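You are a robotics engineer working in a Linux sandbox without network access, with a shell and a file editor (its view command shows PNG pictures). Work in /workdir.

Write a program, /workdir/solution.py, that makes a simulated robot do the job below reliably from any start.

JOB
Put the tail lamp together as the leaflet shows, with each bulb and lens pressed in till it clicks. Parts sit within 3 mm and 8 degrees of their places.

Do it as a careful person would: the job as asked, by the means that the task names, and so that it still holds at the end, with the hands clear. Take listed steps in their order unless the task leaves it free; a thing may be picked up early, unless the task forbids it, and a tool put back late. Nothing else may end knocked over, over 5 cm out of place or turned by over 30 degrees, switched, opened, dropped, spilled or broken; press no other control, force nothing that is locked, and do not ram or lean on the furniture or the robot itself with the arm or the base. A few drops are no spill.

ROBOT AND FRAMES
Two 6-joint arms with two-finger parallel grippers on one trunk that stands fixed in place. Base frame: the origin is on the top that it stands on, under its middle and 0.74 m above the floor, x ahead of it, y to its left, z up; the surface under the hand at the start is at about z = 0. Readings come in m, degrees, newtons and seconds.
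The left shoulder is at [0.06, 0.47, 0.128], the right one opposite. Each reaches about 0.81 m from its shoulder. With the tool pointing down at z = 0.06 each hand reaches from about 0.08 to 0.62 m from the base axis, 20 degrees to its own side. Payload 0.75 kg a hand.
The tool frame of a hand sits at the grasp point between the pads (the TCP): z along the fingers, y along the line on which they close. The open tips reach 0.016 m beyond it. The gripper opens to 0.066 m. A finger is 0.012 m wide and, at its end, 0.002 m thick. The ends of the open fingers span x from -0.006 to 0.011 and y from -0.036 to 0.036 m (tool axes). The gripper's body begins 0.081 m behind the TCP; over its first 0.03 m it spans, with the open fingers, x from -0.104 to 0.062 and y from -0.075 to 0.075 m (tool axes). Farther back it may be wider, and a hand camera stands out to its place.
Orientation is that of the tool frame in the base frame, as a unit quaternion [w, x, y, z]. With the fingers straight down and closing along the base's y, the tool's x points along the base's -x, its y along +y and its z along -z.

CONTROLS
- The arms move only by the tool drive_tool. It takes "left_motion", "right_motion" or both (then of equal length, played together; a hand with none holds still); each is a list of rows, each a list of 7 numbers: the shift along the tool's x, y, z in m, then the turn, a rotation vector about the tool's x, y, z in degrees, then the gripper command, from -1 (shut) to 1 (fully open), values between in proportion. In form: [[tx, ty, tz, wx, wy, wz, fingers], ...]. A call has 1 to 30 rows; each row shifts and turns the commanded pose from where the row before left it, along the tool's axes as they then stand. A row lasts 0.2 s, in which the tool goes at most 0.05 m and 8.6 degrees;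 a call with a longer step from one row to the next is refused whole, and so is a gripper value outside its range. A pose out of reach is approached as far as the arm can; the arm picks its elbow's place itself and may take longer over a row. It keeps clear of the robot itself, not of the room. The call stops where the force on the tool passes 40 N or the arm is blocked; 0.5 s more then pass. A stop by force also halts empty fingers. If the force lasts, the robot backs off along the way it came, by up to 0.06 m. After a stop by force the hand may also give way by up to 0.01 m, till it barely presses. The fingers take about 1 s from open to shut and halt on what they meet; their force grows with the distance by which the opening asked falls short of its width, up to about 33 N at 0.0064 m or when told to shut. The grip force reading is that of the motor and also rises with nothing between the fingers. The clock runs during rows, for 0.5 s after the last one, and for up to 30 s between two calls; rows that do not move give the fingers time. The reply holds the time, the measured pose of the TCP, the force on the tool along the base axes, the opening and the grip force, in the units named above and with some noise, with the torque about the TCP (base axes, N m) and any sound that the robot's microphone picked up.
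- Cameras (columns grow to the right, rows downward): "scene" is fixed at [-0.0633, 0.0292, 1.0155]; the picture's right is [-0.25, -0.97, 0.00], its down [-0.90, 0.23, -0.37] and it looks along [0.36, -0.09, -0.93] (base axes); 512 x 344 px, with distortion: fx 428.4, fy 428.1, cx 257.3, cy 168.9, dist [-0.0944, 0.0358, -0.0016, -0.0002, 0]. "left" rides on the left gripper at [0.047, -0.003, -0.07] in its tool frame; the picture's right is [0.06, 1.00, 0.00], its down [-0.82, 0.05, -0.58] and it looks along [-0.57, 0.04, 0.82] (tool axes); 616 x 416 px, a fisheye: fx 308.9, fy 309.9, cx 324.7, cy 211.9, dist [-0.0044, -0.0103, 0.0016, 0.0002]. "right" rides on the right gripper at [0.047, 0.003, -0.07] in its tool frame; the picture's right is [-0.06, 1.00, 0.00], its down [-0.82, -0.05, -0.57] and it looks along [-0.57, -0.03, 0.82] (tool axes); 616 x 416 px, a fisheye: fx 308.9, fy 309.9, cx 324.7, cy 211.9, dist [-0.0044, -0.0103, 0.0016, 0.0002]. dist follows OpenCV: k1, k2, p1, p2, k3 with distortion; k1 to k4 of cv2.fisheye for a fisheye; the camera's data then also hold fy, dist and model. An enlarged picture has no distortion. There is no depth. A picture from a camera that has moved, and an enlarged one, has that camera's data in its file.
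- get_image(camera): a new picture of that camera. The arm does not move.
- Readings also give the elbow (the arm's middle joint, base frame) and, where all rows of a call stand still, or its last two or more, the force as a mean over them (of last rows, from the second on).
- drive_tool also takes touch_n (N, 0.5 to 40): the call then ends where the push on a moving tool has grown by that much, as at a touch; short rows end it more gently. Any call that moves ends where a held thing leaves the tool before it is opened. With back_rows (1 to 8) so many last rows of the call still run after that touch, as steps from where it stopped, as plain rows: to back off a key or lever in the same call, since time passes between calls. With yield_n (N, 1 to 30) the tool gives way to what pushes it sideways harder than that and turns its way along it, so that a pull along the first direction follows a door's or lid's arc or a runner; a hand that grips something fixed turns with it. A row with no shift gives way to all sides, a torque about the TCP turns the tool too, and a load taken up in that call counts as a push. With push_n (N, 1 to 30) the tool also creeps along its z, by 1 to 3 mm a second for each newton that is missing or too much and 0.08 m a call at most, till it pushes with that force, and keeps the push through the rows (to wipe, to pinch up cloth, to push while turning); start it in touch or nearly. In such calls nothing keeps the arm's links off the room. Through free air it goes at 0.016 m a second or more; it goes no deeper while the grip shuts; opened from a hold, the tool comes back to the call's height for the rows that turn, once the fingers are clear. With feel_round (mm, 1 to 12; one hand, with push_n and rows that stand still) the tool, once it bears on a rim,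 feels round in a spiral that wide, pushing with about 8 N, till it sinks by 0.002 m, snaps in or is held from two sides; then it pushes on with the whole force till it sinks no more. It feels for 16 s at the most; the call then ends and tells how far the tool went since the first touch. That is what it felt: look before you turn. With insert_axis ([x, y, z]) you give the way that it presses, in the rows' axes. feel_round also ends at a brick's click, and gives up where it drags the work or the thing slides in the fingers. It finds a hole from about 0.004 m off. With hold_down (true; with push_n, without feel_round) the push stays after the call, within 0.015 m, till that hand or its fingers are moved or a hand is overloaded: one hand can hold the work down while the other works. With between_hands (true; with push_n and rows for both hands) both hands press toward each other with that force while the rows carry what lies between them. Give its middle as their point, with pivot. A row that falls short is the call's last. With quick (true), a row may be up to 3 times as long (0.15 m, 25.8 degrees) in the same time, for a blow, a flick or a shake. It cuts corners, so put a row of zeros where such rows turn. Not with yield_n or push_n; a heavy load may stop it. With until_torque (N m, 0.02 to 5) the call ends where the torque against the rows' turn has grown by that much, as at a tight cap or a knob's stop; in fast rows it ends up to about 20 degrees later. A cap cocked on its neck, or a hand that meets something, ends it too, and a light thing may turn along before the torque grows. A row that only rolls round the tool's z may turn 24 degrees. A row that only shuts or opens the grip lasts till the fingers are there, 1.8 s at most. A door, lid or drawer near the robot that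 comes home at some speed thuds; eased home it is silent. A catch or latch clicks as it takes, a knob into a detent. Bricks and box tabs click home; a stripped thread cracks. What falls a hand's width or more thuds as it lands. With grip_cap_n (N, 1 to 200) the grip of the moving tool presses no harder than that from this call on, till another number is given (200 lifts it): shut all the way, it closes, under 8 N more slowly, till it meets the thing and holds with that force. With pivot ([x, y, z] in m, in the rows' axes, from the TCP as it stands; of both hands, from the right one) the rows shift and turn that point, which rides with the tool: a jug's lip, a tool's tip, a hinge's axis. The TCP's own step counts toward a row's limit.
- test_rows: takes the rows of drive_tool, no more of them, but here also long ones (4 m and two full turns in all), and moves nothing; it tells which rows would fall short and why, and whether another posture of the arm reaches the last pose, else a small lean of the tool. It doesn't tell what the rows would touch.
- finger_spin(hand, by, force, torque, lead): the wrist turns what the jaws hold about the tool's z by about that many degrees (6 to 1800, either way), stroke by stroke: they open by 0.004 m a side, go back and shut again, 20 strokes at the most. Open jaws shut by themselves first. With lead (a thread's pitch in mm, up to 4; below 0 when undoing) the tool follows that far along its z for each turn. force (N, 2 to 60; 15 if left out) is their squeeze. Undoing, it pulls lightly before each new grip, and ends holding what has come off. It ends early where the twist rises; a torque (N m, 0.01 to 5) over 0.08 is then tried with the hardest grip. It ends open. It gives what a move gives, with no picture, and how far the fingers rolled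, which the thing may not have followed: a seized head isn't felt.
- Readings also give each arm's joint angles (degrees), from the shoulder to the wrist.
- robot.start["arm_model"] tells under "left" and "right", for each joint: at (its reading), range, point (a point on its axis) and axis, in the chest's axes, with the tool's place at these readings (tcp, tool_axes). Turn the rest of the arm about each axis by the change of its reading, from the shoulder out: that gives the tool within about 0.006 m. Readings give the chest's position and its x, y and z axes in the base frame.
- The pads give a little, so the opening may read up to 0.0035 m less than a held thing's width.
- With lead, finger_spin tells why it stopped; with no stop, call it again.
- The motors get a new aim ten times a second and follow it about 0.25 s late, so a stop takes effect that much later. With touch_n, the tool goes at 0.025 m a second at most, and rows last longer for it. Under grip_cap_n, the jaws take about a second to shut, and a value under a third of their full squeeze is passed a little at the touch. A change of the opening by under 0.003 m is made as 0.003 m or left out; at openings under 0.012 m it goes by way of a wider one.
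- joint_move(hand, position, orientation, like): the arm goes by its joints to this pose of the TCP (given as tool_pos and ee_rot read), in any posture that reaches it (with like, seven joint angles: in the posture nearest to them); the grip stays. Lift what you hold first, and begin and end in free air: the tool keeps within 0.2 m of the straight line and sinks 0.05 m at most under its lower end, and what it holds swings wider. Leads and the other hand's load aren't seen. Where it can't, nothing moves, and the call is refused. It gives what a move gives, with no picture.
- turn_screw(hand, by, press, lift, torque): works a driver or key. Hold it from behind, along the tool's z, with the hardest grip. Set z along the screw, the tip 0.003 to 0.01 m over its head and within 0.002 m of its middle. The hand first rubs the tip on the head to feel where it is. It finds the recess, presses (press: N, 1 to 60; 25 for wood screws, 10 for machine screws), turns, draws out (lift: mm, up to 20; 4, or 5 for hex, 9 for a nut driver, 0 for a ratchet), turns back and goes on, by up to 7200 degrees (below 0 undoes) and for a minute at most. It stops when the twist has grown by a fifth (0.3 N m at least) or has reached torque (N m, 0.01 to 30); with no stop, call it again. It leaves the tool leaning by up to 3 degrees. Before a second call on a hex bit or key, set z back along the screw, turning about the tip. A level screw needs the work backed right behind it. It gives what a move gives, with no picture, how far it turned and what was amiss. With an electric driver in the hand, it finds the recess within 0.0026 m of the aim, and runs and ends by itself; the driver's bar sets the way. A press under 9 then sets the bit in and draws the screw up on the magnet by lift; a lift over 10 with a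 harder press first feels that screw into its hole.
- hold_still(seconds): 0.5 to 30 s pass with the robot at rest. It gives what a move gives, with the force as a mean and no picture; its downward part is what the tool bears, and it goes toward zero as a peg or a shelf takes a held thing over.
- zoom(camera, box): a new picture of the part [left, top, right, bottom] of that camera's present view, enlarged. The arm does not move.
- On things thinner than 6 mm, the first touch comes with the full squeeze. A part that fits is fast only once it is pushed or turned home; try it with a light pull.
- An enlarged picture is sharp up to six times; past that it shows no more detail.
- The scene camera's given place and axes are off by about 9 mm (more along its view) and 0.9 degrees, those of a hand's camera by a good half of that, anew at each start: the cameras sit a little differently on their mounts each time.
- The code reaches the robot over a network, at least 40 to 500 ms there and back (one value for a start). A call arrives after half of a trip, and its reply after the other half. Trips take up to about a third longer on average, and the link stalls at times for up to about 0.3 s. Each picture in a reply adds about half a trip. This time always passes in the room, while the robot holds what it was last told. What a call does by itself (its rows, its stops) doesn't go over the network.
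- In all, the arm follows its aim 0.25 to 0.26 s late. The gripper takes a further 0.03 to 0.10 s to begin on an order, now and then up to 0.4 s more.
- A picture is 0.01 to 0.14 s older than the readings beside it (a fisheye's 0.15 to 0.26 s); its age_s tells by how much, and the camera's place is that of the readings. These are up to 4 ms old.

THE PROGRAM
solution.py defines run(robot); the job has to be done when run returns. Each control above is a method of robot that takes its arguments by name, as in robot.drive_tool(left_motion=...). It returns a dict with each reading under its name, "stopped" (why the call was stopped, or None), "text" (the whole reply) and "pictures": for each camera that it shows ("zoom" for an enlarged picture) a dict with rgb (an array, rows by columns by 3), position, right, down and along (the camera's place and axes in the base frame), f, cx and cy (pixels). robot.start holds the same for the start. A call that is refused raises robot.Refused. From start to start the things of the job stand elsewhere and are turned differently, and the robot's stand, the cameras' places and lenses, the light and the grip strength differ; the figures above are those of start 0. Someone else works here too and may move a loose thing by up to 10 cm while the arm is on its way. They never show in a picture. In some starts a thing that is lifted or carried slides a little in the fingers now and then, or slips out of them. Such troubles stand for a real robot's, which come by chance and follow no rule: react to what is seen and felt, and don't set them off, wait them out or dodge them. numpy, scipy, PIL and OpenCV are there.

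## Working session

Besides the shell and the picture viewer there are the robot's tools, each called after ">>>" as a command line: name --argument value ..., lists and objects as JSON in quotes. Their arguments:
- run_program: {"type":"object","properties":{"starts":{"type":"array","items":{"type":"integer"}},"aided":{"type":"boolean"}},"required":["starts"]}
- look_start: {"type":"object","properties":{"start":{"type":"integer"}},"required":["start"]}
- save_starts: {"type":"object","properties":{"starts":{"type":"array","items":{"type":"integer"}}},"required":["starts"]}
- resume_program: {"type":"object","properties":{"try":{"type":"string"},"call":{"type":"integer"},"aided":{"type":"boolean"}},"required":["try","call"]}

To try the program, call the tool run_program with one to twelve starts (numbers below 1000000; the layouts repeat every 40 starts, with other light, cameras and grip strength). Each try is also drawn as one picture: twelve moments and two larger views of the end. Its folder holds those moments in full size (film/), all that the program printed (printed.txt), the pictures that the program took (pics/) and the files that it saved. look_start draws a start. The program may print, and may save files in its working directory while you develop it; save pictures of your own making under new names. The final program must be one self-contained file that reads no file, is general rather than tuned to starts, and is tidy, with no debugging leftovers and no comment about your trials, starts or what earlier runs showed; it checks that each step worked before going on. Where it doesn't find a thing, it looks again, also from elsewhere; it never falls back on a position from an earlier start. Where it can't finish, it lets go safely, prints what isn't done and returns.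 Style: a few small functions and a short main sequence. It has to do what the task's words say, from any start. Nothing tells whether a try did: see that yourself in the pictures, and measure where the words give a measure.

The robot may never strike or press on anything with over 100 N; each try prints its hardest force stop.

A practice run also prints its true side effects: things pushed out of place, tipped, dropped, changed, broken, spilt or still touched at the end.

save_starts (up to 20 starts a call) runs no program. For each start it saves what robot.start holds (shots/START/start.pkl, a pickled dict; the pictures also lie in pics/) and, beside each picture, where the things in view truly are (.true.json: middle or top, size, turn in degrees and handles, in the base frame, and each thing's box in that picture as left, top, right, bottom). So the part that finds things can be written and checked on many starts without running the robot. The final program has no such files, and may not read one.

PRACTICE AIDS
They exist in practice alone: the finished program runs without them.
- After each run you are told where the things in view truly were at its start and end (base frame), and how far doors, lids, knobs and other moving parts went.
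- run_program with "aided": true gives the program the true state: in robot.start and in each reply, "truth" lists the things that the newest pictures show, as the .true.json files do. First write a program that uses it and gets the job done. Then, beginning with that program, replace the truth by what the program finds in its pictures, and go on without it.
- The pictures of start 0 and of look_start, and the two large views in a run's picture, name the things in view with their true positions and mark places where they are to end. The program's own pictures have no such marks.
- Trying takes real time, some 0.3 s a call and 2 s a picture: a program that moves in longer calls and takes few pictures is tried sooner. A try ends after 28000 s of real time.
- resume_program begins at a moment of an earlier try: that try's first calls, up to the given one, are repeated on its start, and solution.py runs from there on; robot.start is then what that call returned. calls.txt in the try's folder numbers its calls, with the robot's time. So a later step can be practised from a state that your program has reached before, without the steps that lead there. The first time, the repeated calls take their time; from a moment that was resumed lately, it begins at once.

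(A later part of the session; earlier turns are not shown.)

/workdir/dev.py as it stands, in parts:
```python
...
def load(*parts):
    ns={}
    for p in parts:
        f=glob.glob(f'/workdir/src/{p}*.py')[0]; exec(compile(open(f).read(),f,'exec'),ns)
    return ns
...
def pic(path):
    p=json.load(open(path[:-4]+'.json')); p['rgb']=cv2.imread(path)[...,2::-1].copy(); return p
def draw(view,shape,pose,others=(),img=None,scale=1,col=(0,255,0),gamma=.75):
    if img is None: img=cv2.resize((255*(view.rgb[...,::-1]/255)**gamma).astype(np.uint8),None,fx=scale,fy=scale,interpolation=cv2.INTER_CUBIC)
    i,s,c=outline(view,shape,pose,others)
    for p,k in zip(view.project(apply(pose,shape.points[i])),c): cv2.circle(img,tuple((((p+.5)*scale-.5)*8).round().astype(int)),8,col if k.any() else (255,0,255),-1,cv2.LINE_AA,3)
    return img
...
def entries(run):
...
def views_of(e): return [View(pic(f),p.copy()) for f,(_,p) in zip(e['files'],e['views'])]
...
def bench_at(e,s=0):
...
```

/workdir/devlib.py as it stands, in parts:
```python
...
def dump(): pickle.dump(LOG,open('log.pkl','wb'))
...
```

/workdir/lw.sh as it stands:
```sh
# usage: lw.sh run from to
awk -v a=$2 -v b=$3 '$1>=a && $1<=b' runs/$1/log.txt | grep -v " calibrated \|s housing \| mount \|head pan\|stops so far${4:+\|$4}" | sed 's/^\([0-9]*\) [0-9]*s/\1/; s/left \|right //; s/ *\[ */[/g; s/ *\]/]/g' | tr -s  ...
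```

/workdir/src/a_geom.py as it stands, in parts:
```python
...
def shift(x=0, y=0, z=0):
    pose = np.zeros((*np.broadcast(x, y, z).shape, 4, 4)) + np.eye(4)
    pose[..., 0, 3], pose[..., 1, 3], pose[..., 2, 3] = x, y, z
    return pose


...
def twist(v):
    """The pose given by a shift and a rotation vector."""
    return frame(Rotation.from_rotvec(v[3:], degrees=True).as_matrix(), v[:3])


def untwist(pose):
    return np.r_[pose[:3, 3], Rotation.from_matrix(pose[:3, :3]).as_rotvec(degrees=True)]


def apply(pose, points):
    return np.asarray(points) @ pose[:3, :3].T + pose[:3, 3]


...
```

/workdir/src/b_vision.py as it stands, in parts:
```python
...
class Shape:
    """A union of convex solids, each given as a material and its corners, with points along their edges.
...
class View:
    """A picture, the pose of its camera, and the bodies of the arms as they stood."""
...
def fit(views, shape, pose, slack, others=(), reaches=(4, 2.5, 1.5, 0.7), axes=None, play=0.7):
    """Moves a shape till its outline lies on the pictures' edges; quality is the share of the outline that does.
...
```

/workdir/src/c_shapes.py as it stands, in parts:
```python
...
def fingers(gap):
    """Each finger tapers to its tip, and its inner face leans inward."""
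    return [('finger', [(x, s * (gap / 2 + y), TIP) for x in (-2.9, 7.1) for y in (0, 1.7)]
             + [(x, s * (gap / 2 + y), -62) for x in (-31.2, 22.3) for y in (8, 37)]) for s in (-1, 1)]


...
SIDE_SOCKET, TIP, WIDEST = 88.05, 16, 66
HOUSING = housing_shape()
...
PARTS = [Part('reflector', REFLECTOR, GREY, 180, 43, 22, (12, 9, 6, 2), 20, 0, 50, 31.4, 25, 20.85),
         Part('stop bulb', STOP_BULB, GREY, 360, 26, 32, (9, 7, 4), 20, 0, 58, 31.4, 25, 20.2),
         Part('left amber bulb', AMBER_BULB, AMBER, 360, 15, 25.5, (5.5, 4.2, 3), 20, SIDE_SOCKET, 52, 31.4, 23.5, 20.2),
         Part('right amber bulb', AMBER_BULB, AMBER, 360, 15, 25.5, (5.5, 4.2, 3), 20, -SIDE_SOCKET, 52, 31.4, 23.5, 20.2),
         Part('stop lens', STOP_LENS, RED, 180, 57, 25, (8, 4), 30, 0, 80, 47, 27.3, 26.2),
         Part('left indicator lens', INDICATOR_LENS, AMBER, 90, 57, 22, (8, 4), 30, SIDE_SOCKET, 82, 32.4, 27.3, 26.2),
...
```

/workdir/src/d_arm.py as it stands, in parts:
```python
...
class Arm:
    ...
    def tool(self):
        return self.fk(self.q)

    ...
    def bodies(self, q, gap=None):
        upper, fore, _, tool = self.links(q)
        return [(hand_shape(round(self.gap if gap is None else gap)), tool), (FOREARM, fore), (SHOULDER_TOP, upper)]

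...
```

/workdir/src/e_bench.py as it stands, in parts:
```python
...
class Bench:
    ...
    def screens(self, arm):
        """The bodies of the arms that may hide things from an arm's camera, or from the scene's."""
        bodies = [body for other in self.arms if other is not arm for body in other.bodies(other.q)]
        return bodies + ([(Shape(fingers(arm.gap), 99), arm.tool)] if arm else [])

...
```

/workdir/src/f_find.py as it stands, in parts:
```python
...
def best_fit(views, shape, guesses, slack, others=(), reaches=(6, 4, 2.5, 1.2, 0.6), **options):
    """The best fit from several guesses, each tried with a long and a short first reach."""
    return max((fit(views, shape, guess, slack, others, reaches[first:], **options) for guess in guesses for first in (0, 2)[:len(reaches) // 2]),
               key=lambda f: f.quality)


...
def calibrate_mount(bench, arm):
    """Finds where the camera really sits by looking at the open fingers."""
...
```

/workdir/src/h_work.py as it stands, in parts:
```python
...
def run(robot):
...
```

View /workdir/v/a.png

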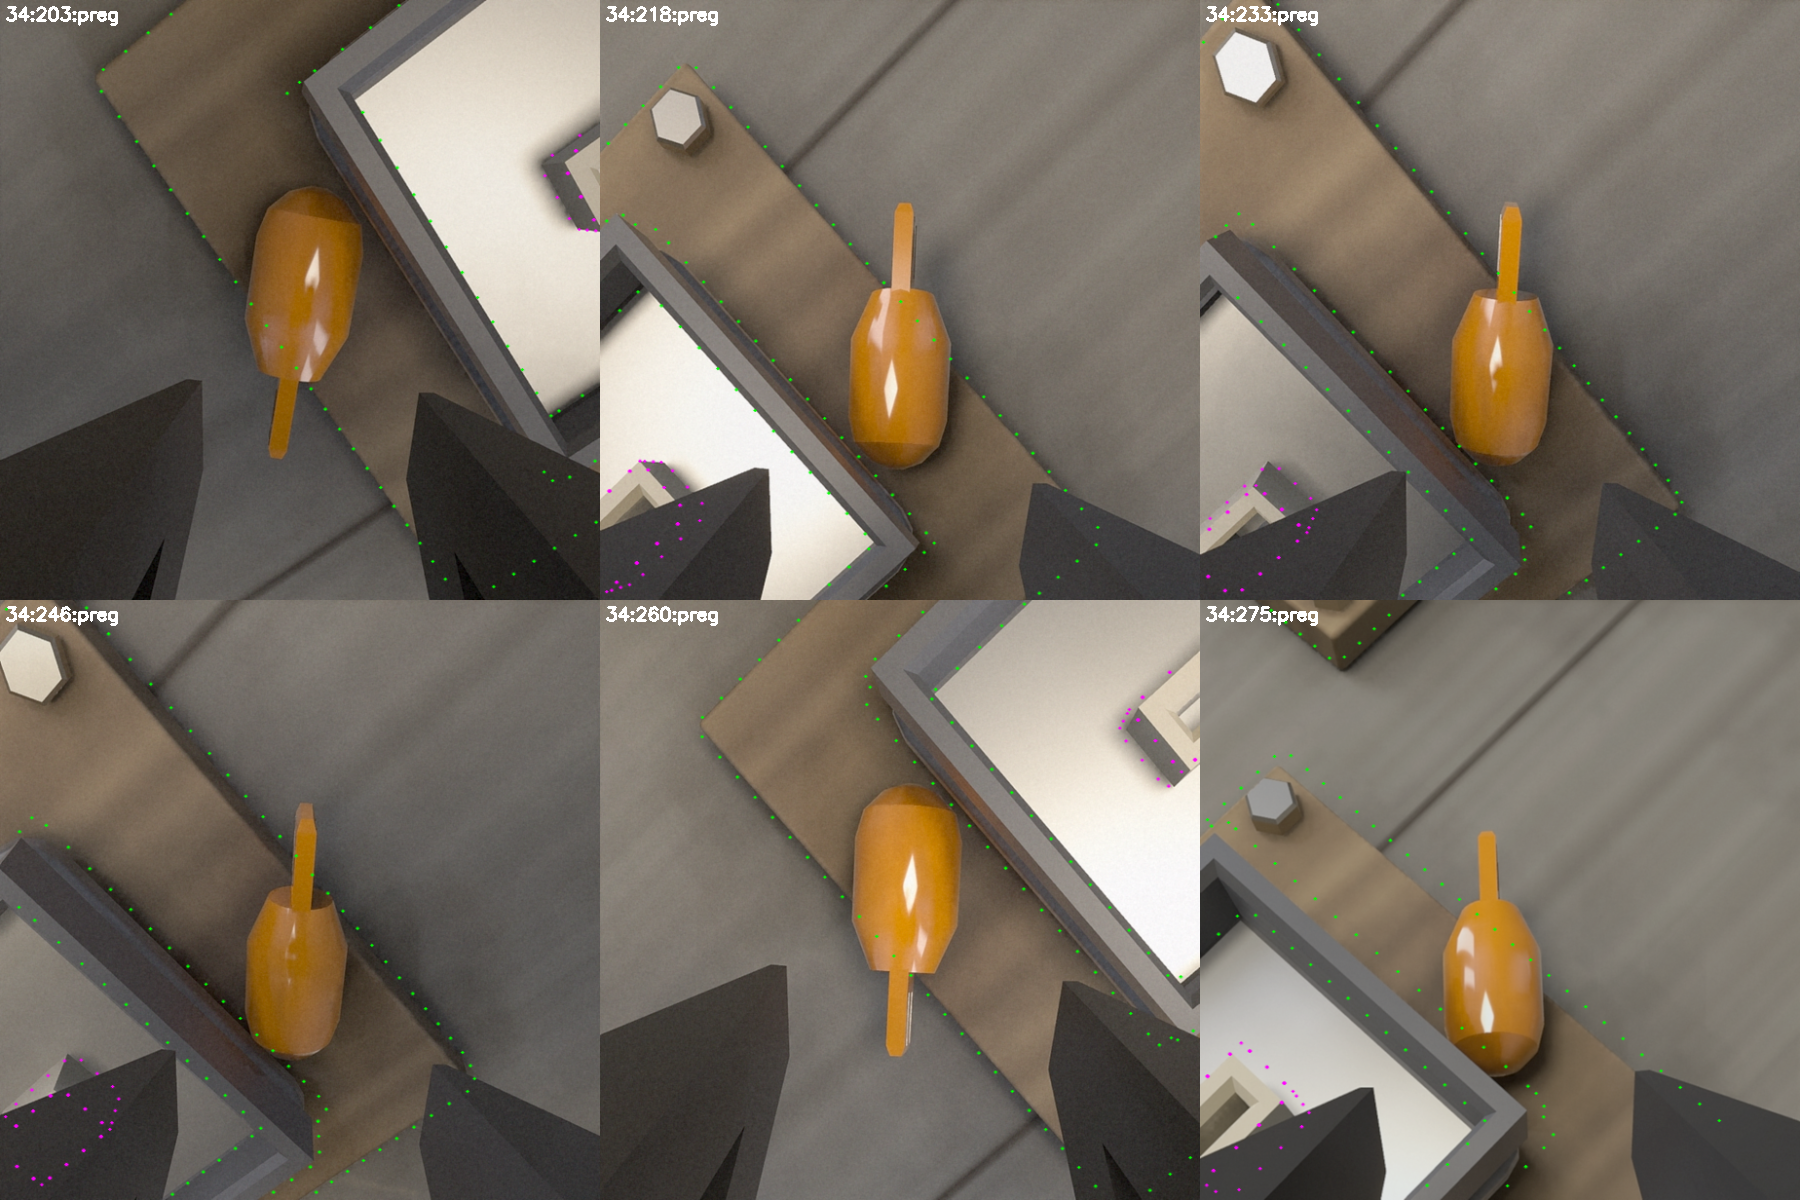

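```bash
cd /workdir && cat > t70.py <<'E'
from mlib import *
from multiprocessing import Pool
def case(run,k):
    f=sorted(glob.glob(run+'/pics/*_zoom.png'),key=lambda p:int(os.path.basename(p).split('_')[0]))[k]
    s=int(run.split('start')[1]); name=('left','right')[k]
    S=pickle.load(open(f'shots/{s}/start.pkl','rb')) if os.path.exists(f'shots/{s}/start.pkl') else None
    if S is None: return None
    class R: start=S
    b=Bench(R); arm=b.arms[k]; P=pic(f); b.look=lambda *a:View(P,arm.tool@arm.mount); return b,arm,P
def one(a):
    c=case(*a)
    if c is None: return None
    b,arm,P=c; camera=arm.mount; L=[]; NS['log']=lambda *x,**k:L.append(x); t=time.time()
    calibrate_mount(b,arm); t=time.time()-t
    view=View(P,camera); shape=Shape(fingers(WIDEST),1.5)
    if os.environ.get('FULL'):
        fits=[fit([view],shape,camera@shift(x,y,z)@inv(camera),np.array([3,3,8,.3,.3,.3]),(),(4,2.5,1.2,.6),axes=camera) for x in (-6,0,6) for y in (-6,0,6) for z in (-16,-8,0,8,16)]
        f=max(fits,key=lambda f:f.quality); best=f.quality,untwist(inv(camera)@inv(f.pose)@camera)
    else: best=None
    return a,L[-1][2:],best,t
if __name__=='__main__':
    A=[(run,k) for g in sys.argv[1].split(',') for run in sorted(glob.glob('runs/'+g)) for k in (0,1)]
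    with Pool(2) as p: R=[r for r in p.map(one,A,1) if r]
    if os.environ.get('FULL'): pickle.dump({r[0]:r[2] for r in R},open('/tmp/mounts.pkl','wb'))
    B=pickle.load(open('/tmp/mounts.pkl','rb'))
    for a,(q,x),_,t in R:
        bq,bx=B[a]
        if norm(x[:3]-bx[:3])>1.5 or q<.85: print(a[0][5:],a[1],round(q,2),x.round(1),'best',round(bq,2),bx.round(1))
    print(len(R),'t',np.mean([r[3] for r in R]),'sd',np.std([b[1] for b in B.values()],0),'max',np.abs([b[1] for b in B.values()]).max(0))
E
time FULL=1 python3 t70.py '034_*,033_*'
```

```text
034_start26 1 0.78 [ 0.2  2.4  5.8 -0.1 -0.  -0. ] best 0.89 [-2.8  7.1 -6.2 -0.   0.1 -0.1]
034_start34 1 0.81 [-0.3  0.6  1.6 -0.3 -0.2 -0.2] best 0.81 [-0.2  0.6  1.6 -0.4 -0.2 -0.2]
034_start36 0 0.84 [2.5 1.3 9.  0.1 0.5 0.2] best 0.84 [2.6 1.3 9.  0.1 0.5 0.2]
034_start38 0 0.8 [-8.   1.8  5.9 -0.1  0.   0.5] best 0.8 [-8.   1.8  5.9 -0.1  0.   0.4]
033_start23 0 0.81 [ 2.  -4.2 -3.4 -0.1 -0.1  0.1] best 0.81 [ 2.  -4.3 -3.4 -0.1 -0.   0.1]
033_start31 1 0.79 [-1.6  2.2  7.6 -0.  -0.3 -0.4] best 0.79 [-1.7  2.2  7.6  0.  -0.2 -0.4]
033_start7 1 0.8 [ 2.3 -2.7 -0.1  0.1 -0.1  0.2] best 0.8 [ 2.1 -2.8 -0.1  0.  -0.   0.2]
48 t 0.871971661845843 sd [3.29 2.97 6.46 0.17 0.24 0.24] max [ 8.05  7.14 17.63  0.44  0.53  0.49]
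real	1m30.168s
user	2m38.275s
sys	0m16.767s
```

```bash
cd /workdir && W=170 sh lw.sh 034_start38 340 375 "trued\|knocked"; echo; W=170 sh lw.sh 034_start32 250 285 "trued\|knocked"; echo;  W=170 sh lw.sh 034_start34 340 470 "trued\|knocked\|told\|spot"
```

```text
342 measured stop lens 0.68[0.3 -1. -0.8 -0. 0. -0.][1.6 -0.6 49.7 0.2 0.1 -0.] TRUE[266. 34. 74.] -90.0 1[0.05, 0.097]
343 lowered[1.0, 1.6, 4.2][1.9 -0.6 2.3]
345 measured stop lens 0.66[0.6 -0.6 -0.2 0. -0. -0.][2.5 -1.1 29.4 0.2 0. -0.2] TRUE[266. 35. 54.] -90.0 2[0.029, 0.079]
350 in place stop lens 0.63[1.5 0.4 -0. 1.6 0.4 0.1] TRUE[265. 34. 52.] -90.0 3[0.026, 0.078]
355 press 4[-3.0, 4.8, 9.0][0.3 -0.9 -3.8] 0
356 press 8[1.8, -3.4, 15.2][0.3 -0.9 -3.8] 0
357 press 12[1.3, -3.0, 18.7][0.3 -0.9 -3.8] 0
358 press 16[-4.1, 7.1, 18.9][0.2 -0.8 -3.8] 0
359 press 20[2.0, -5.8, 26.6][0.2 -0.9 -3.8] 0
360 press 24[2.7, -6.1, 31.8][0.2 -0.9 -3.7] 0
361 press 28[-4.8, 8.4, 28.2][0.2 -0.6 -3.8] 0
362 press 32[1.6, -3.0, 35.7][0.2 -0.7 -3.7] 0
363 TROUBLE stop lens the stop lens did not snap in
366 spot stop lens 1[(0.45, 32)]
369 spot stop lens 12[(0.75, 8), (0.75, 27), (0.73, 7), (0.73, 14), (0.64, 12)]
373 examined stop lens 0.9 0.1[265.4 35.6 50.8][-0. 0.1 1.] TRUE[265. 38. 52.] -90.0 3[0.026, 0.079]
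373 plan stop lens True 0.03 57 3 0[265.7 27.7 27.3]

250 in place amber bulb 0.94[1.8 0.3 -1.7 -0.3 0.1 -0.2] TRUE[265. 68. 40.] 90.0 0[0.021, 0.059]
256 press 4[-0.9, 2.7, 6.1][0.2 -0.6 -0.1] 0
257 press 8[-1.7, 4.3, 8.8][0. -0.9 -0.] 0
258 press 12[4.2, -4.5, 13.8][-0.3 -0.6 0.3] 0
259 told drive_tool['heard: snap']
259 press 16[3.2, -3.8, 17.3][0.3 -0.2 1.1] 1
264 spot amber bulb 1[(0.91, 1)]
267 examined amber bulb 0.96 0[361.4 264.3 8.1][0. 1. -0.] TRUE[365. 260. 8.] -154.0 90[0.0, 0.015]
267 plan amber bulb left True 20.79 15 50 40[261.8 -103.4 23.5]
270 pregrasp amber bulb 0.88 0.9[-0.4 1. -0.4 0.4 -0.3 0.9]
274 gripped amber bulb 14.0 19.3[-0.3 -0.1 -0.3 -0. -0.2 -0.1]
281 measured amber bulb 0.86[-0.6 -0.5 0.7 0. 0. 4.5][0.5 -89.7 73.4 0.4 -0.8 5.] TRUE[266. -110. 92.] 94.0 0[0.073, 0.111]
285 measured amber bulb 0.86[-0.1 0.1 -0.3 0. 0. 0.][0.9 -87.6 51.3 0.1 -0.2 0.1] TRUE[266. -108. 70.] 89.0 1[0.051, 0.089]

345 measured amber bulb 0.84[-0.6 0. -0.3 0. 0. 1.5][0.3 87.7 34.7 -0.1 -0.2 1.6] TRUE[265. 69. 53.] 92.0 5[0.033, 0.073]
346 lowered[1.5, -5.3, 3.4][-1.7 -4.1 2.9]
348 measured amber bulb 0.83[0.4 -0.3 -0.1 0. 0. 0.][-1.4 84.4 26.4 -0.3 -0.7 -0.3] TRUE[264. 66. 45.] 91.0 9[0.025, 0.065]
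355 measured amber bulb 0.85[-0. -0.1 0.2 0. 0. -3.][0.3 87.8 36.9 -0.1 -0.2 -3.] TRUE[266. 69. 55.] 91.0 9[0.035, 0.076]
356 lowered[-1.9, 1.0, 5.9][2.4 -3.5 7.5]
358 measured amber bulb 0.87[-1.3 3.1 0.4 6.3 2.9 -4.5][1. 87.2 31.5 5.6 1.9 -5.1] TRUE[268. 67. 50.] 94.0 15[0.029, 0.071]
365 measured amber bulb 0.8[-0.1 -0.2 0. -0. 0. -6.][2.4 87.1 36.7 0.1 -0.1 -1.8] TRUE[268. 69. 56.] 104.0 11[0.035, 0.076]
371 measured amber bulb 0.79[-0.3 -0.3 -0.5 0. 0. -1.5][2.1 87.8 36.7 0.2 -0.1 2.8] TRUE[268. 70. 56.] 110.0 11[0.035, 0.076]
375 measured amber bulb 0.81[0.1 0.1 0.3 0. 0. 1.5][1.7 88.6 35.7 -0.3 -0.2 5.6] TRUE[268. 71. 55.] 111.0 11[0.034, 0.075]
376 lowered[2.1, -0.9, 6.5][1.8 -3.9 7.6]
378 measured amber bulb 0.81[0. -0.3 0.2 -0. 0. 0.][1.3 84.5 30.9 -1. -0.7 3.7] TRUE[267. 68. 50.] 111.0 17[0.029, 0.071]
385 measured amber bulb 0.78[0. 0.2 0.2 0. -0. -1.5][0.4 86.7 37.9 -0.5 -0. -5.5] TRUE[267. 70. 57.] 103.0 17[0.036, 0.078]
391 measured amber bulb 0.82[-0. -0.1 0.2 0. 0. -30.][-2.4 89.5 34.9 0. 0.2 -34.1] TRUE[264. 73. 54.] 105.0 17[0.033, 0.075]
391 TROUBLE amber bulb the left amber bulb sits too far askew in the hand
411 examined amber bulb 0.95 0[289.9 315. 9.7][0.1 1. 0.] TRUE[277. 314. 8.] 124.0 90[-0.001, 0.016]
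411 plan amber bulb left True 17.06 15 45 45[273.3 67. 23.5]
414 pregrasp amber bulb 0.83 0.84[1.7 -3.5 0.3 -0.7 0.2 0.3]
420 gripped amber bulb 13.7 19.3[-0.4 -2. -1.9 0.4 -0.2 0.3]
426 measured amber bulb 0.85[0.1 0.3 3.3 0. -0. 9.][-0.3 84.2 75.1 -0.9 0.8 9.] TRUE[265. 64. 93.] 99.0 1[0.074, 0.113]
432 measured amber bulb 0.82[-0.4 -0.2 -0.6 0. -0. -0.][0.6 87.4 53. -0.2 -0. -0.] TRUE[266. 67. 72.] 90.0 1[0.053, 0.091]
438 measured amber bulb 0.86[-0. 0. 0.2 0. -0. -0.][1.8 86.7 34.4 -0.1 -0.1 0.2] TRUE[267. 67. 53.] 90.0 1[0.034, 0.073]
442 measured amber bulb 0.86[-0.1 -0.1 -0.4 0. -0. -3.][-0. 89.1 34.3 0.1 -0.1 -2.6] TRUE[266. 69. 53.] 90.0 1[0.034, 0.073]
448 measured amber bulb 0.85[0.4 0.2 0.2 0. -0. 1.5][0.8 88.8 34.9 0.3 -0.2 1.3] TRUE[266. 68. 54.] 93.0 1[0.035, 0.073]
454 measured amber bulb 0.82[-0. -0.1 -0.4 0. -0. -0.][-0.3 86.7 35.9 -0.1 -0.1 -0.3] TRUE[265. 66. 55.] 91.0 1[0.036, 0.074]
455 lowered[-0.6, -0.4, -1.1][-0.7 0.6 -2.3]
457 measured amber bulb 0.84[0. 0.2 0.6 0. 0. -0.][-0.9 88.4 21.4 0.5 -0.6 -0.7] TRUE[265. 68. 40.] 91.0 1[0.021, 0.06]
462 in place amber bulb 0.92[0.1 -1.4 -0.3 -0.6 0.1 -0.1] TRUE[265. 68. 40.] 90.0 0[0.021, 0.059]
467 press 4[1.6, -2.8, 4.4][-0.8 -0.4 0.6] 1
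```

```bash
cd /workdir && W=170 sh lw.sh 034_start38 312 350 ; cat t41.py | head -30; cat > t71.py <<'E'
from mlib import *
# whole views of 'measured' entries with part and housing drawn
ims=[]
for a in sys.argv[1:]:
    run,call=a.split(':')
    for e in entries(run):
        if e['line'].split()[0]==call and e['tag'][0] in('measured','in place'):
            part=[p for p in PARTS if p.name==e['tag'][1]][0]
            for v in views_of(e):
                im=draw(v,HOUSING,e['things']['housing'],[(part.shape,e['pose'])]); im=draw(v,part.shape,e['pose'],img=im,col=(255,255,0))
                ims.append(cv2.resize(im,(600,600),interpolation=cv2.INTER_AREA)); cv2.putText(ims[-1],a[9:],(5,20),0,.6,(255,255,255),2)
while len(ims)%3: ims.append(0*ims[0])
cv2.imwrite('v/a.png',np.vstack([np.hstack(ims[i:i+3]) for i in range(0,len(ims),3)]))
E
python3 t71.py 034_start38:342 034_start38:345 034_start38:350
```

```text
315 trued 0.59[1.8 0.6 1. -0.2 -0.3 0.4]
315 knocked 0.7 0.68
315 measured stop lens 0.7[-0.6 -0.3 0.8 0. 0. -0.][-2.4 -1.2 98.5 -0.6 0.3 -0.] TRUE[264. 29. 120.] -90.0 0[0.097, 0.144]
318 trued 0.61[-0.2 -0.2 0. 0. -0. -0.1]
318 knocked 0.68 0.74
318 measured stop lens 0.68[-0.2 -0.6 -0. 0. -0. -0.][-1.3 -1.4 79.6 -0.4 -0.1 0.2] TRUE[265. 29. 101.] -90.0 0[0.078, 0.125]
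324 trued 0.64[0.4 0.1 0.1 0. -0. 0.]
324 knocked 0.69 0.7
324 measured stop lens 0.69[0.2 -1. -0.5 0. 0. -0.][0.1 -1.2 49.9 -0.1 -0.1 -0.1] TRUE[266. 31. 72.] -90.0 0[0.049, 0.095]
330 trued 0.65[-0.2 0.2 -0. 0.1 0. 0.]
330 knocked 0.71 0.66
330 measured stop lens 0.71[0.2 -0. -0.3 0. 0. -0.][0.9 1.4 53.3 0.3 -0.3 -0.4] TRUE[266. 34. 76.] -90.0 1[0.052, 0.1]
336 trued 0.61[0.2 0.1 -0.2 0. 0. 0.1]
336 knocked 0.61 0.7
336 measured stop lens 0.7[1.1 -1.8 -3.9 0. -0.4 -0.2][1.3 -1.2 47.6 0. -0.6 -0.2] TRUE[266. 33. 71.] -90.0 0[0.048, 0.095]
342 trued 0.63[-0.1 -0. 0.1 -0. 0. -0.]
342 knocked 0.68 0.71
342 measured stop lens 0.68[0.3 -1. -0.8 -0. 0. -0.][1.6 -0.6 49.7 0.2 0.1 -0.] TRUE[266. 34. 74.] -90.0 1[0.05, 0.097]
343 lowered[1.0, 1.6, 4.2][1.9 -0.6 2.3]
345 trued 0.67[0.1 0.2 -0.2 0.1 0. 0.]
345 knocked 0.66 0.72
345 measured stop lens 0.66[0.6 -0.6 -0.2 0. -0. -0.][2.5 -1.1 29.4 0.2 0. -0.2] TRUE[266. 35. 54.] -90.0 2[0.029, 0.079]
350 trued 0.8[-0. -0.1 -0. 0. 0.1 0.]
350 in place stop lens 0.63[1.5 0.4 -0. 1.6 0.4 0.1] TRUE[265. 34. 52.] -90.0 3[0.026, 0.078]
import os; os.environ['PARTS']='a b c d e f g h'
from dev import *
ims=[]
for spec in sys.argv[1:]:
  run,want=spec.split(':'); want=want.split(',')
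  for e in entries(run):
    if e['line'].split()[0] in want and e['tag'][0]=='trued':
        v=with_arms(e)[0]; im=draw(v,HOUSING,e['pose'],v.arms+things_of(e,'housing')); print(e['line'],im.shape,v.eye.round())
        ims.append(cv2.resize(im,(500,500)))
while len(ims)%3: ims.append(0*ims[0])
cv2.imwrite('v/a.png',np.vstack([np.hstack(ims[i:i+3]) for i in range(0,len(ims),3)]))
```

View /workdir/v/a.png

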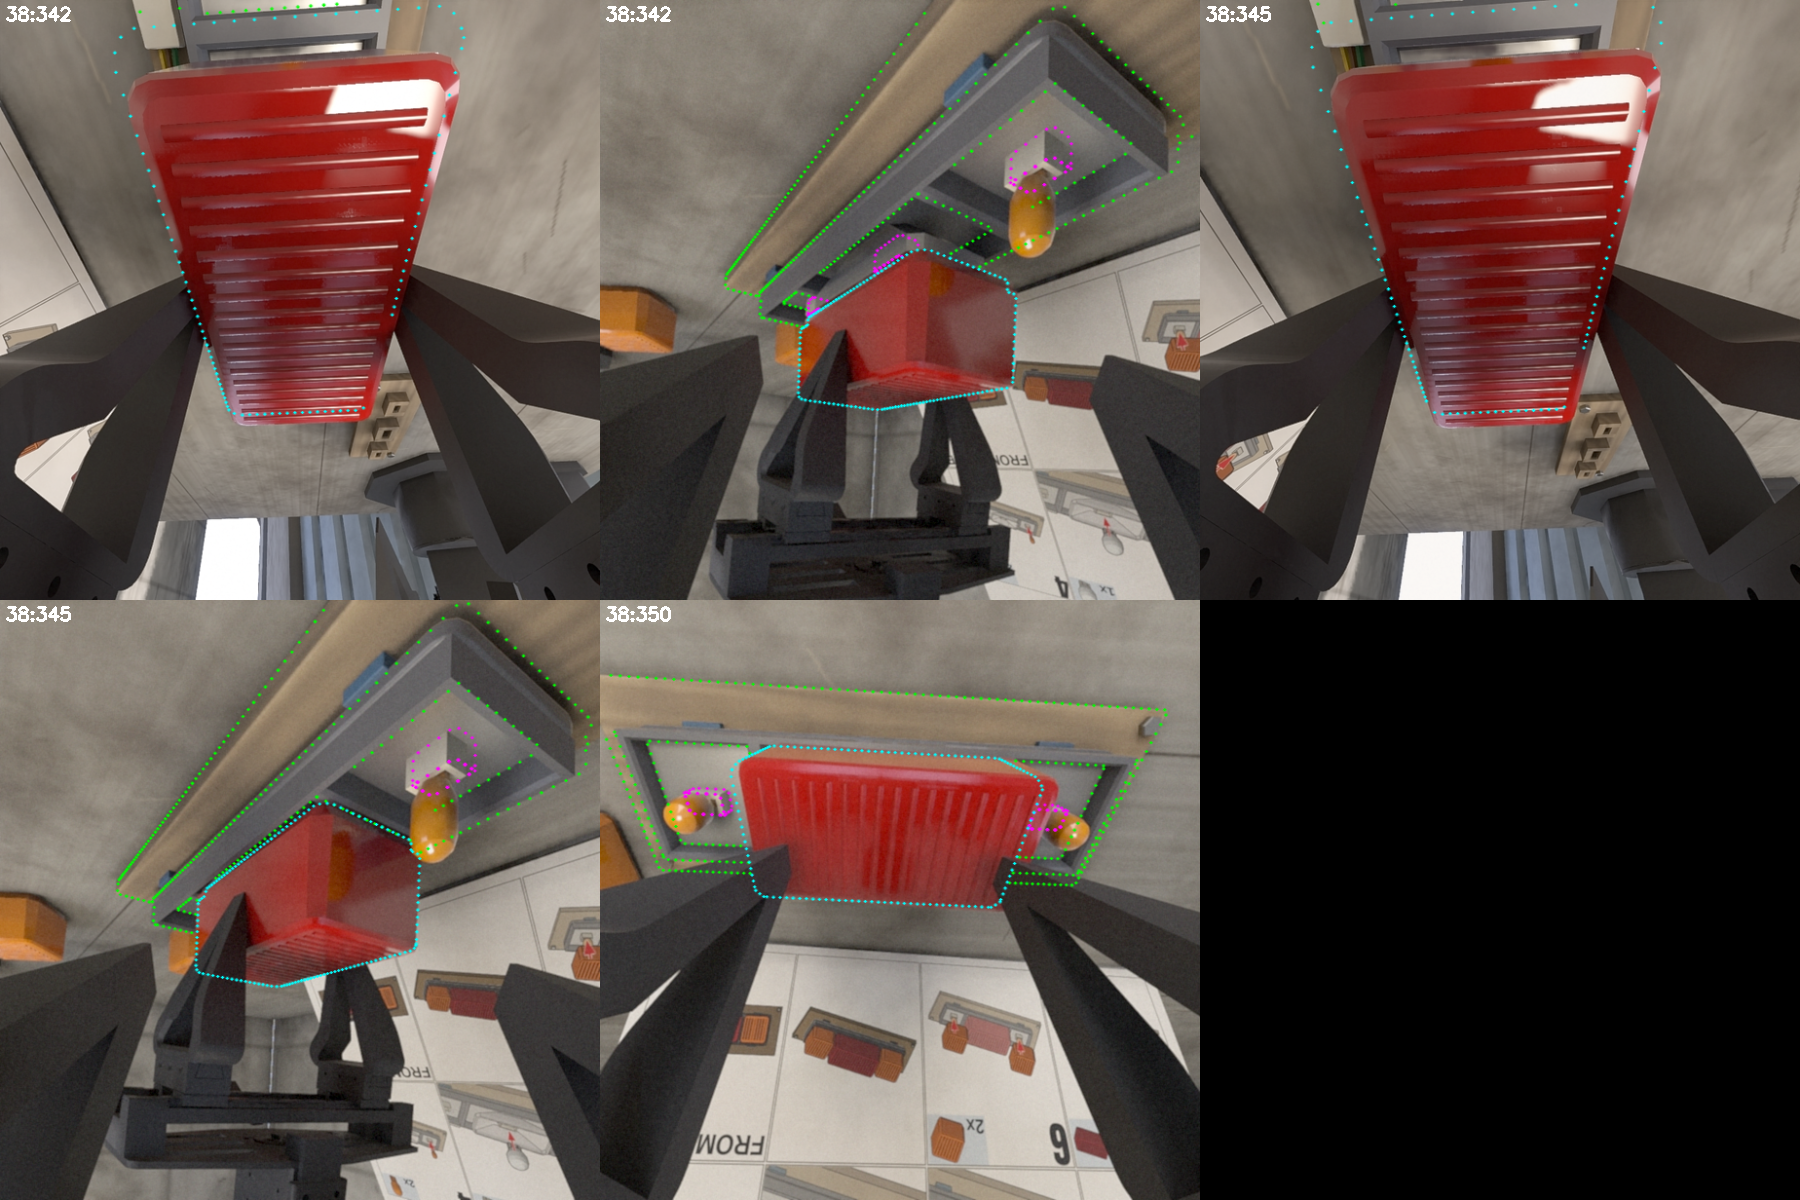

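```bash
cd /workdir && grep " housing \|calibrated" runs/034_start38/log.txt | tr -s ' ' | cut -c1-250 | awk '/housing/{print} /calibrated/{l=$0} END{print l}'; cat > t72.py <<'E'
from mlib import *
from multiprocessing import Pool
# how much better can the housing fit of recorded true_ups get with a wide search?
E=[]
for run in sorted(glob.glob('runs/'+sys.argv[1])):
    L=entries(run[5:]); seen=set()
    for k,e in enumerate(L):
        if e['tag'][0]=='trued':
            key=tuple(e['views'][0][1][:3,3]//25)
            if key in seen: continue
            seen.add(key); e['run']=run[9:]; e['next']=next(x for x in L[k:] if x['tag'][0] in('measured','in place'))['tag'][:2]; E.append(e)
def one(n):
    e=E[n]; b=bench_at(e,3); v=views_of(e)[0]; arm=min(b.arms,key=lambda a:norm((a.tool@a.mount-v.pose)[:3,3])); v.arms=b.screens(arm)
    if e['tag'][1]>.72: return None
    ax=shift(*apply(v.pose,(0,0,80))); rng=np.random.default_rng(1)
    G=[ax@twist(rng.normal(0,[3,3,3,1,1,1]))@inv(ax)@b.housing for _ in range(12)]+[e['pose']]
    f=best_fit([v],HOUSING,G,np.repeat((3,1),3),b.bodies('housing'),(4,2.5,2.5,1.2,.6),axes=ax)
    p=(0,0,30); return e['run'],e['line'].split()[0],e['next'],arm.name,round(e['tag'][1],2),round(f.quality,2),(apply(f.pose,p)-apply(e['pose'],p)).round(1),untwist(inv(e['pose'])@f.pose)[3:].round(1)
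with Pool(2) as p: R=p.map(one,range(len(E)),1)
print(len(E),np.percentile([e['tag'][1] for e in E],(5,25,50,75)))
for r in R:
    if r and r[5]>r[4]+.04: print(*r)
E
time python3 t72.py '034_*'
```

```text
11 17s housing left 0.85745674 [-16.6 15.8 -1.8 0.6 2.8 0.2]
14 23s housing left 0.71579903 [-4.9 3.9 -0.9 0.5 0.6 -0.2]
16 31s housing left 0.7577752 [-5.3 -2.4 0.6 0.2 -0.1 -0.1]
20 42s housing left 0.66654015 [-1.8 -2.3 0.5 0. -0.2 -0.2]
22 47s housing left 0.82628685 [ 0.1 -1. -0.2 0.1 0.3 0.1]
26 58s housing right 0.7302392 [-6.4 10.8 -3.2 1. -2.8 0.7]
29 64s housing right 0.7590326 [ 2.2 0.4 0.5 -0.1 -0.8 -0.5]
31 72s housing right 0.7306557 [-0.2 -1.5 0.6 -0.2 -0. 0.2]
35 84s housing right 0.78567916 [-0.7 -1.2 -0.3 -0.1 -0.1 -0.1]
37 89s housing right 0.7165595 [-0.5 0.9 0.1 -0.1 0.2 0.1]
37 89s calibrated [ 1.5 0.3 -0.5 -1.8 -1.8 -0.5 0.8 -0.3 0.7 -0.4 0.1 0. -1.7 -0.6 0.1 2.3 2.6 1. 0.5 0. 0. -0.2 -0.1 0. 265.7 27.7 -1.4] [0.9 2.8 0.5 0.4 0.9 0.6]
279 [0.66 0.77 0.82 0.86]
start14 457 ('measured', 'right indicator lens') left 0.63 0.77 [-2.8 -2.5 -4.3] [-0.7  0.2  0.3]
start26 132 ('measured', 'reflector') right 0.39 0.45 [-7.6 -2.9 -0.4] [-0.   1.1  1.5]
start34 548 ('measured', 'right amber bulb') right 0.57 0.75 [-2.  -0.5  1.3] [ 0.4 -0.7 -0.1]
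start34 646 ('measured', 'left indicator lens') left 0.67 0.72 [0.3 0.4 1. ] [ 0.  -0.7 -0.1]
start38 315 ('measured', 'stop lens') left 0.59 0.67 [ 0.6 -3.3 -1. ] [ 0.2 -0.3 -0. ]
start38 435 ('measured', 'left indicator lens') left 0.36 0.41 [-1.  -0.3  0.3] [-0.5 -0.  -0.4]
real	1m4.780s
user	1m58.931s
sys	0m3.949s
```

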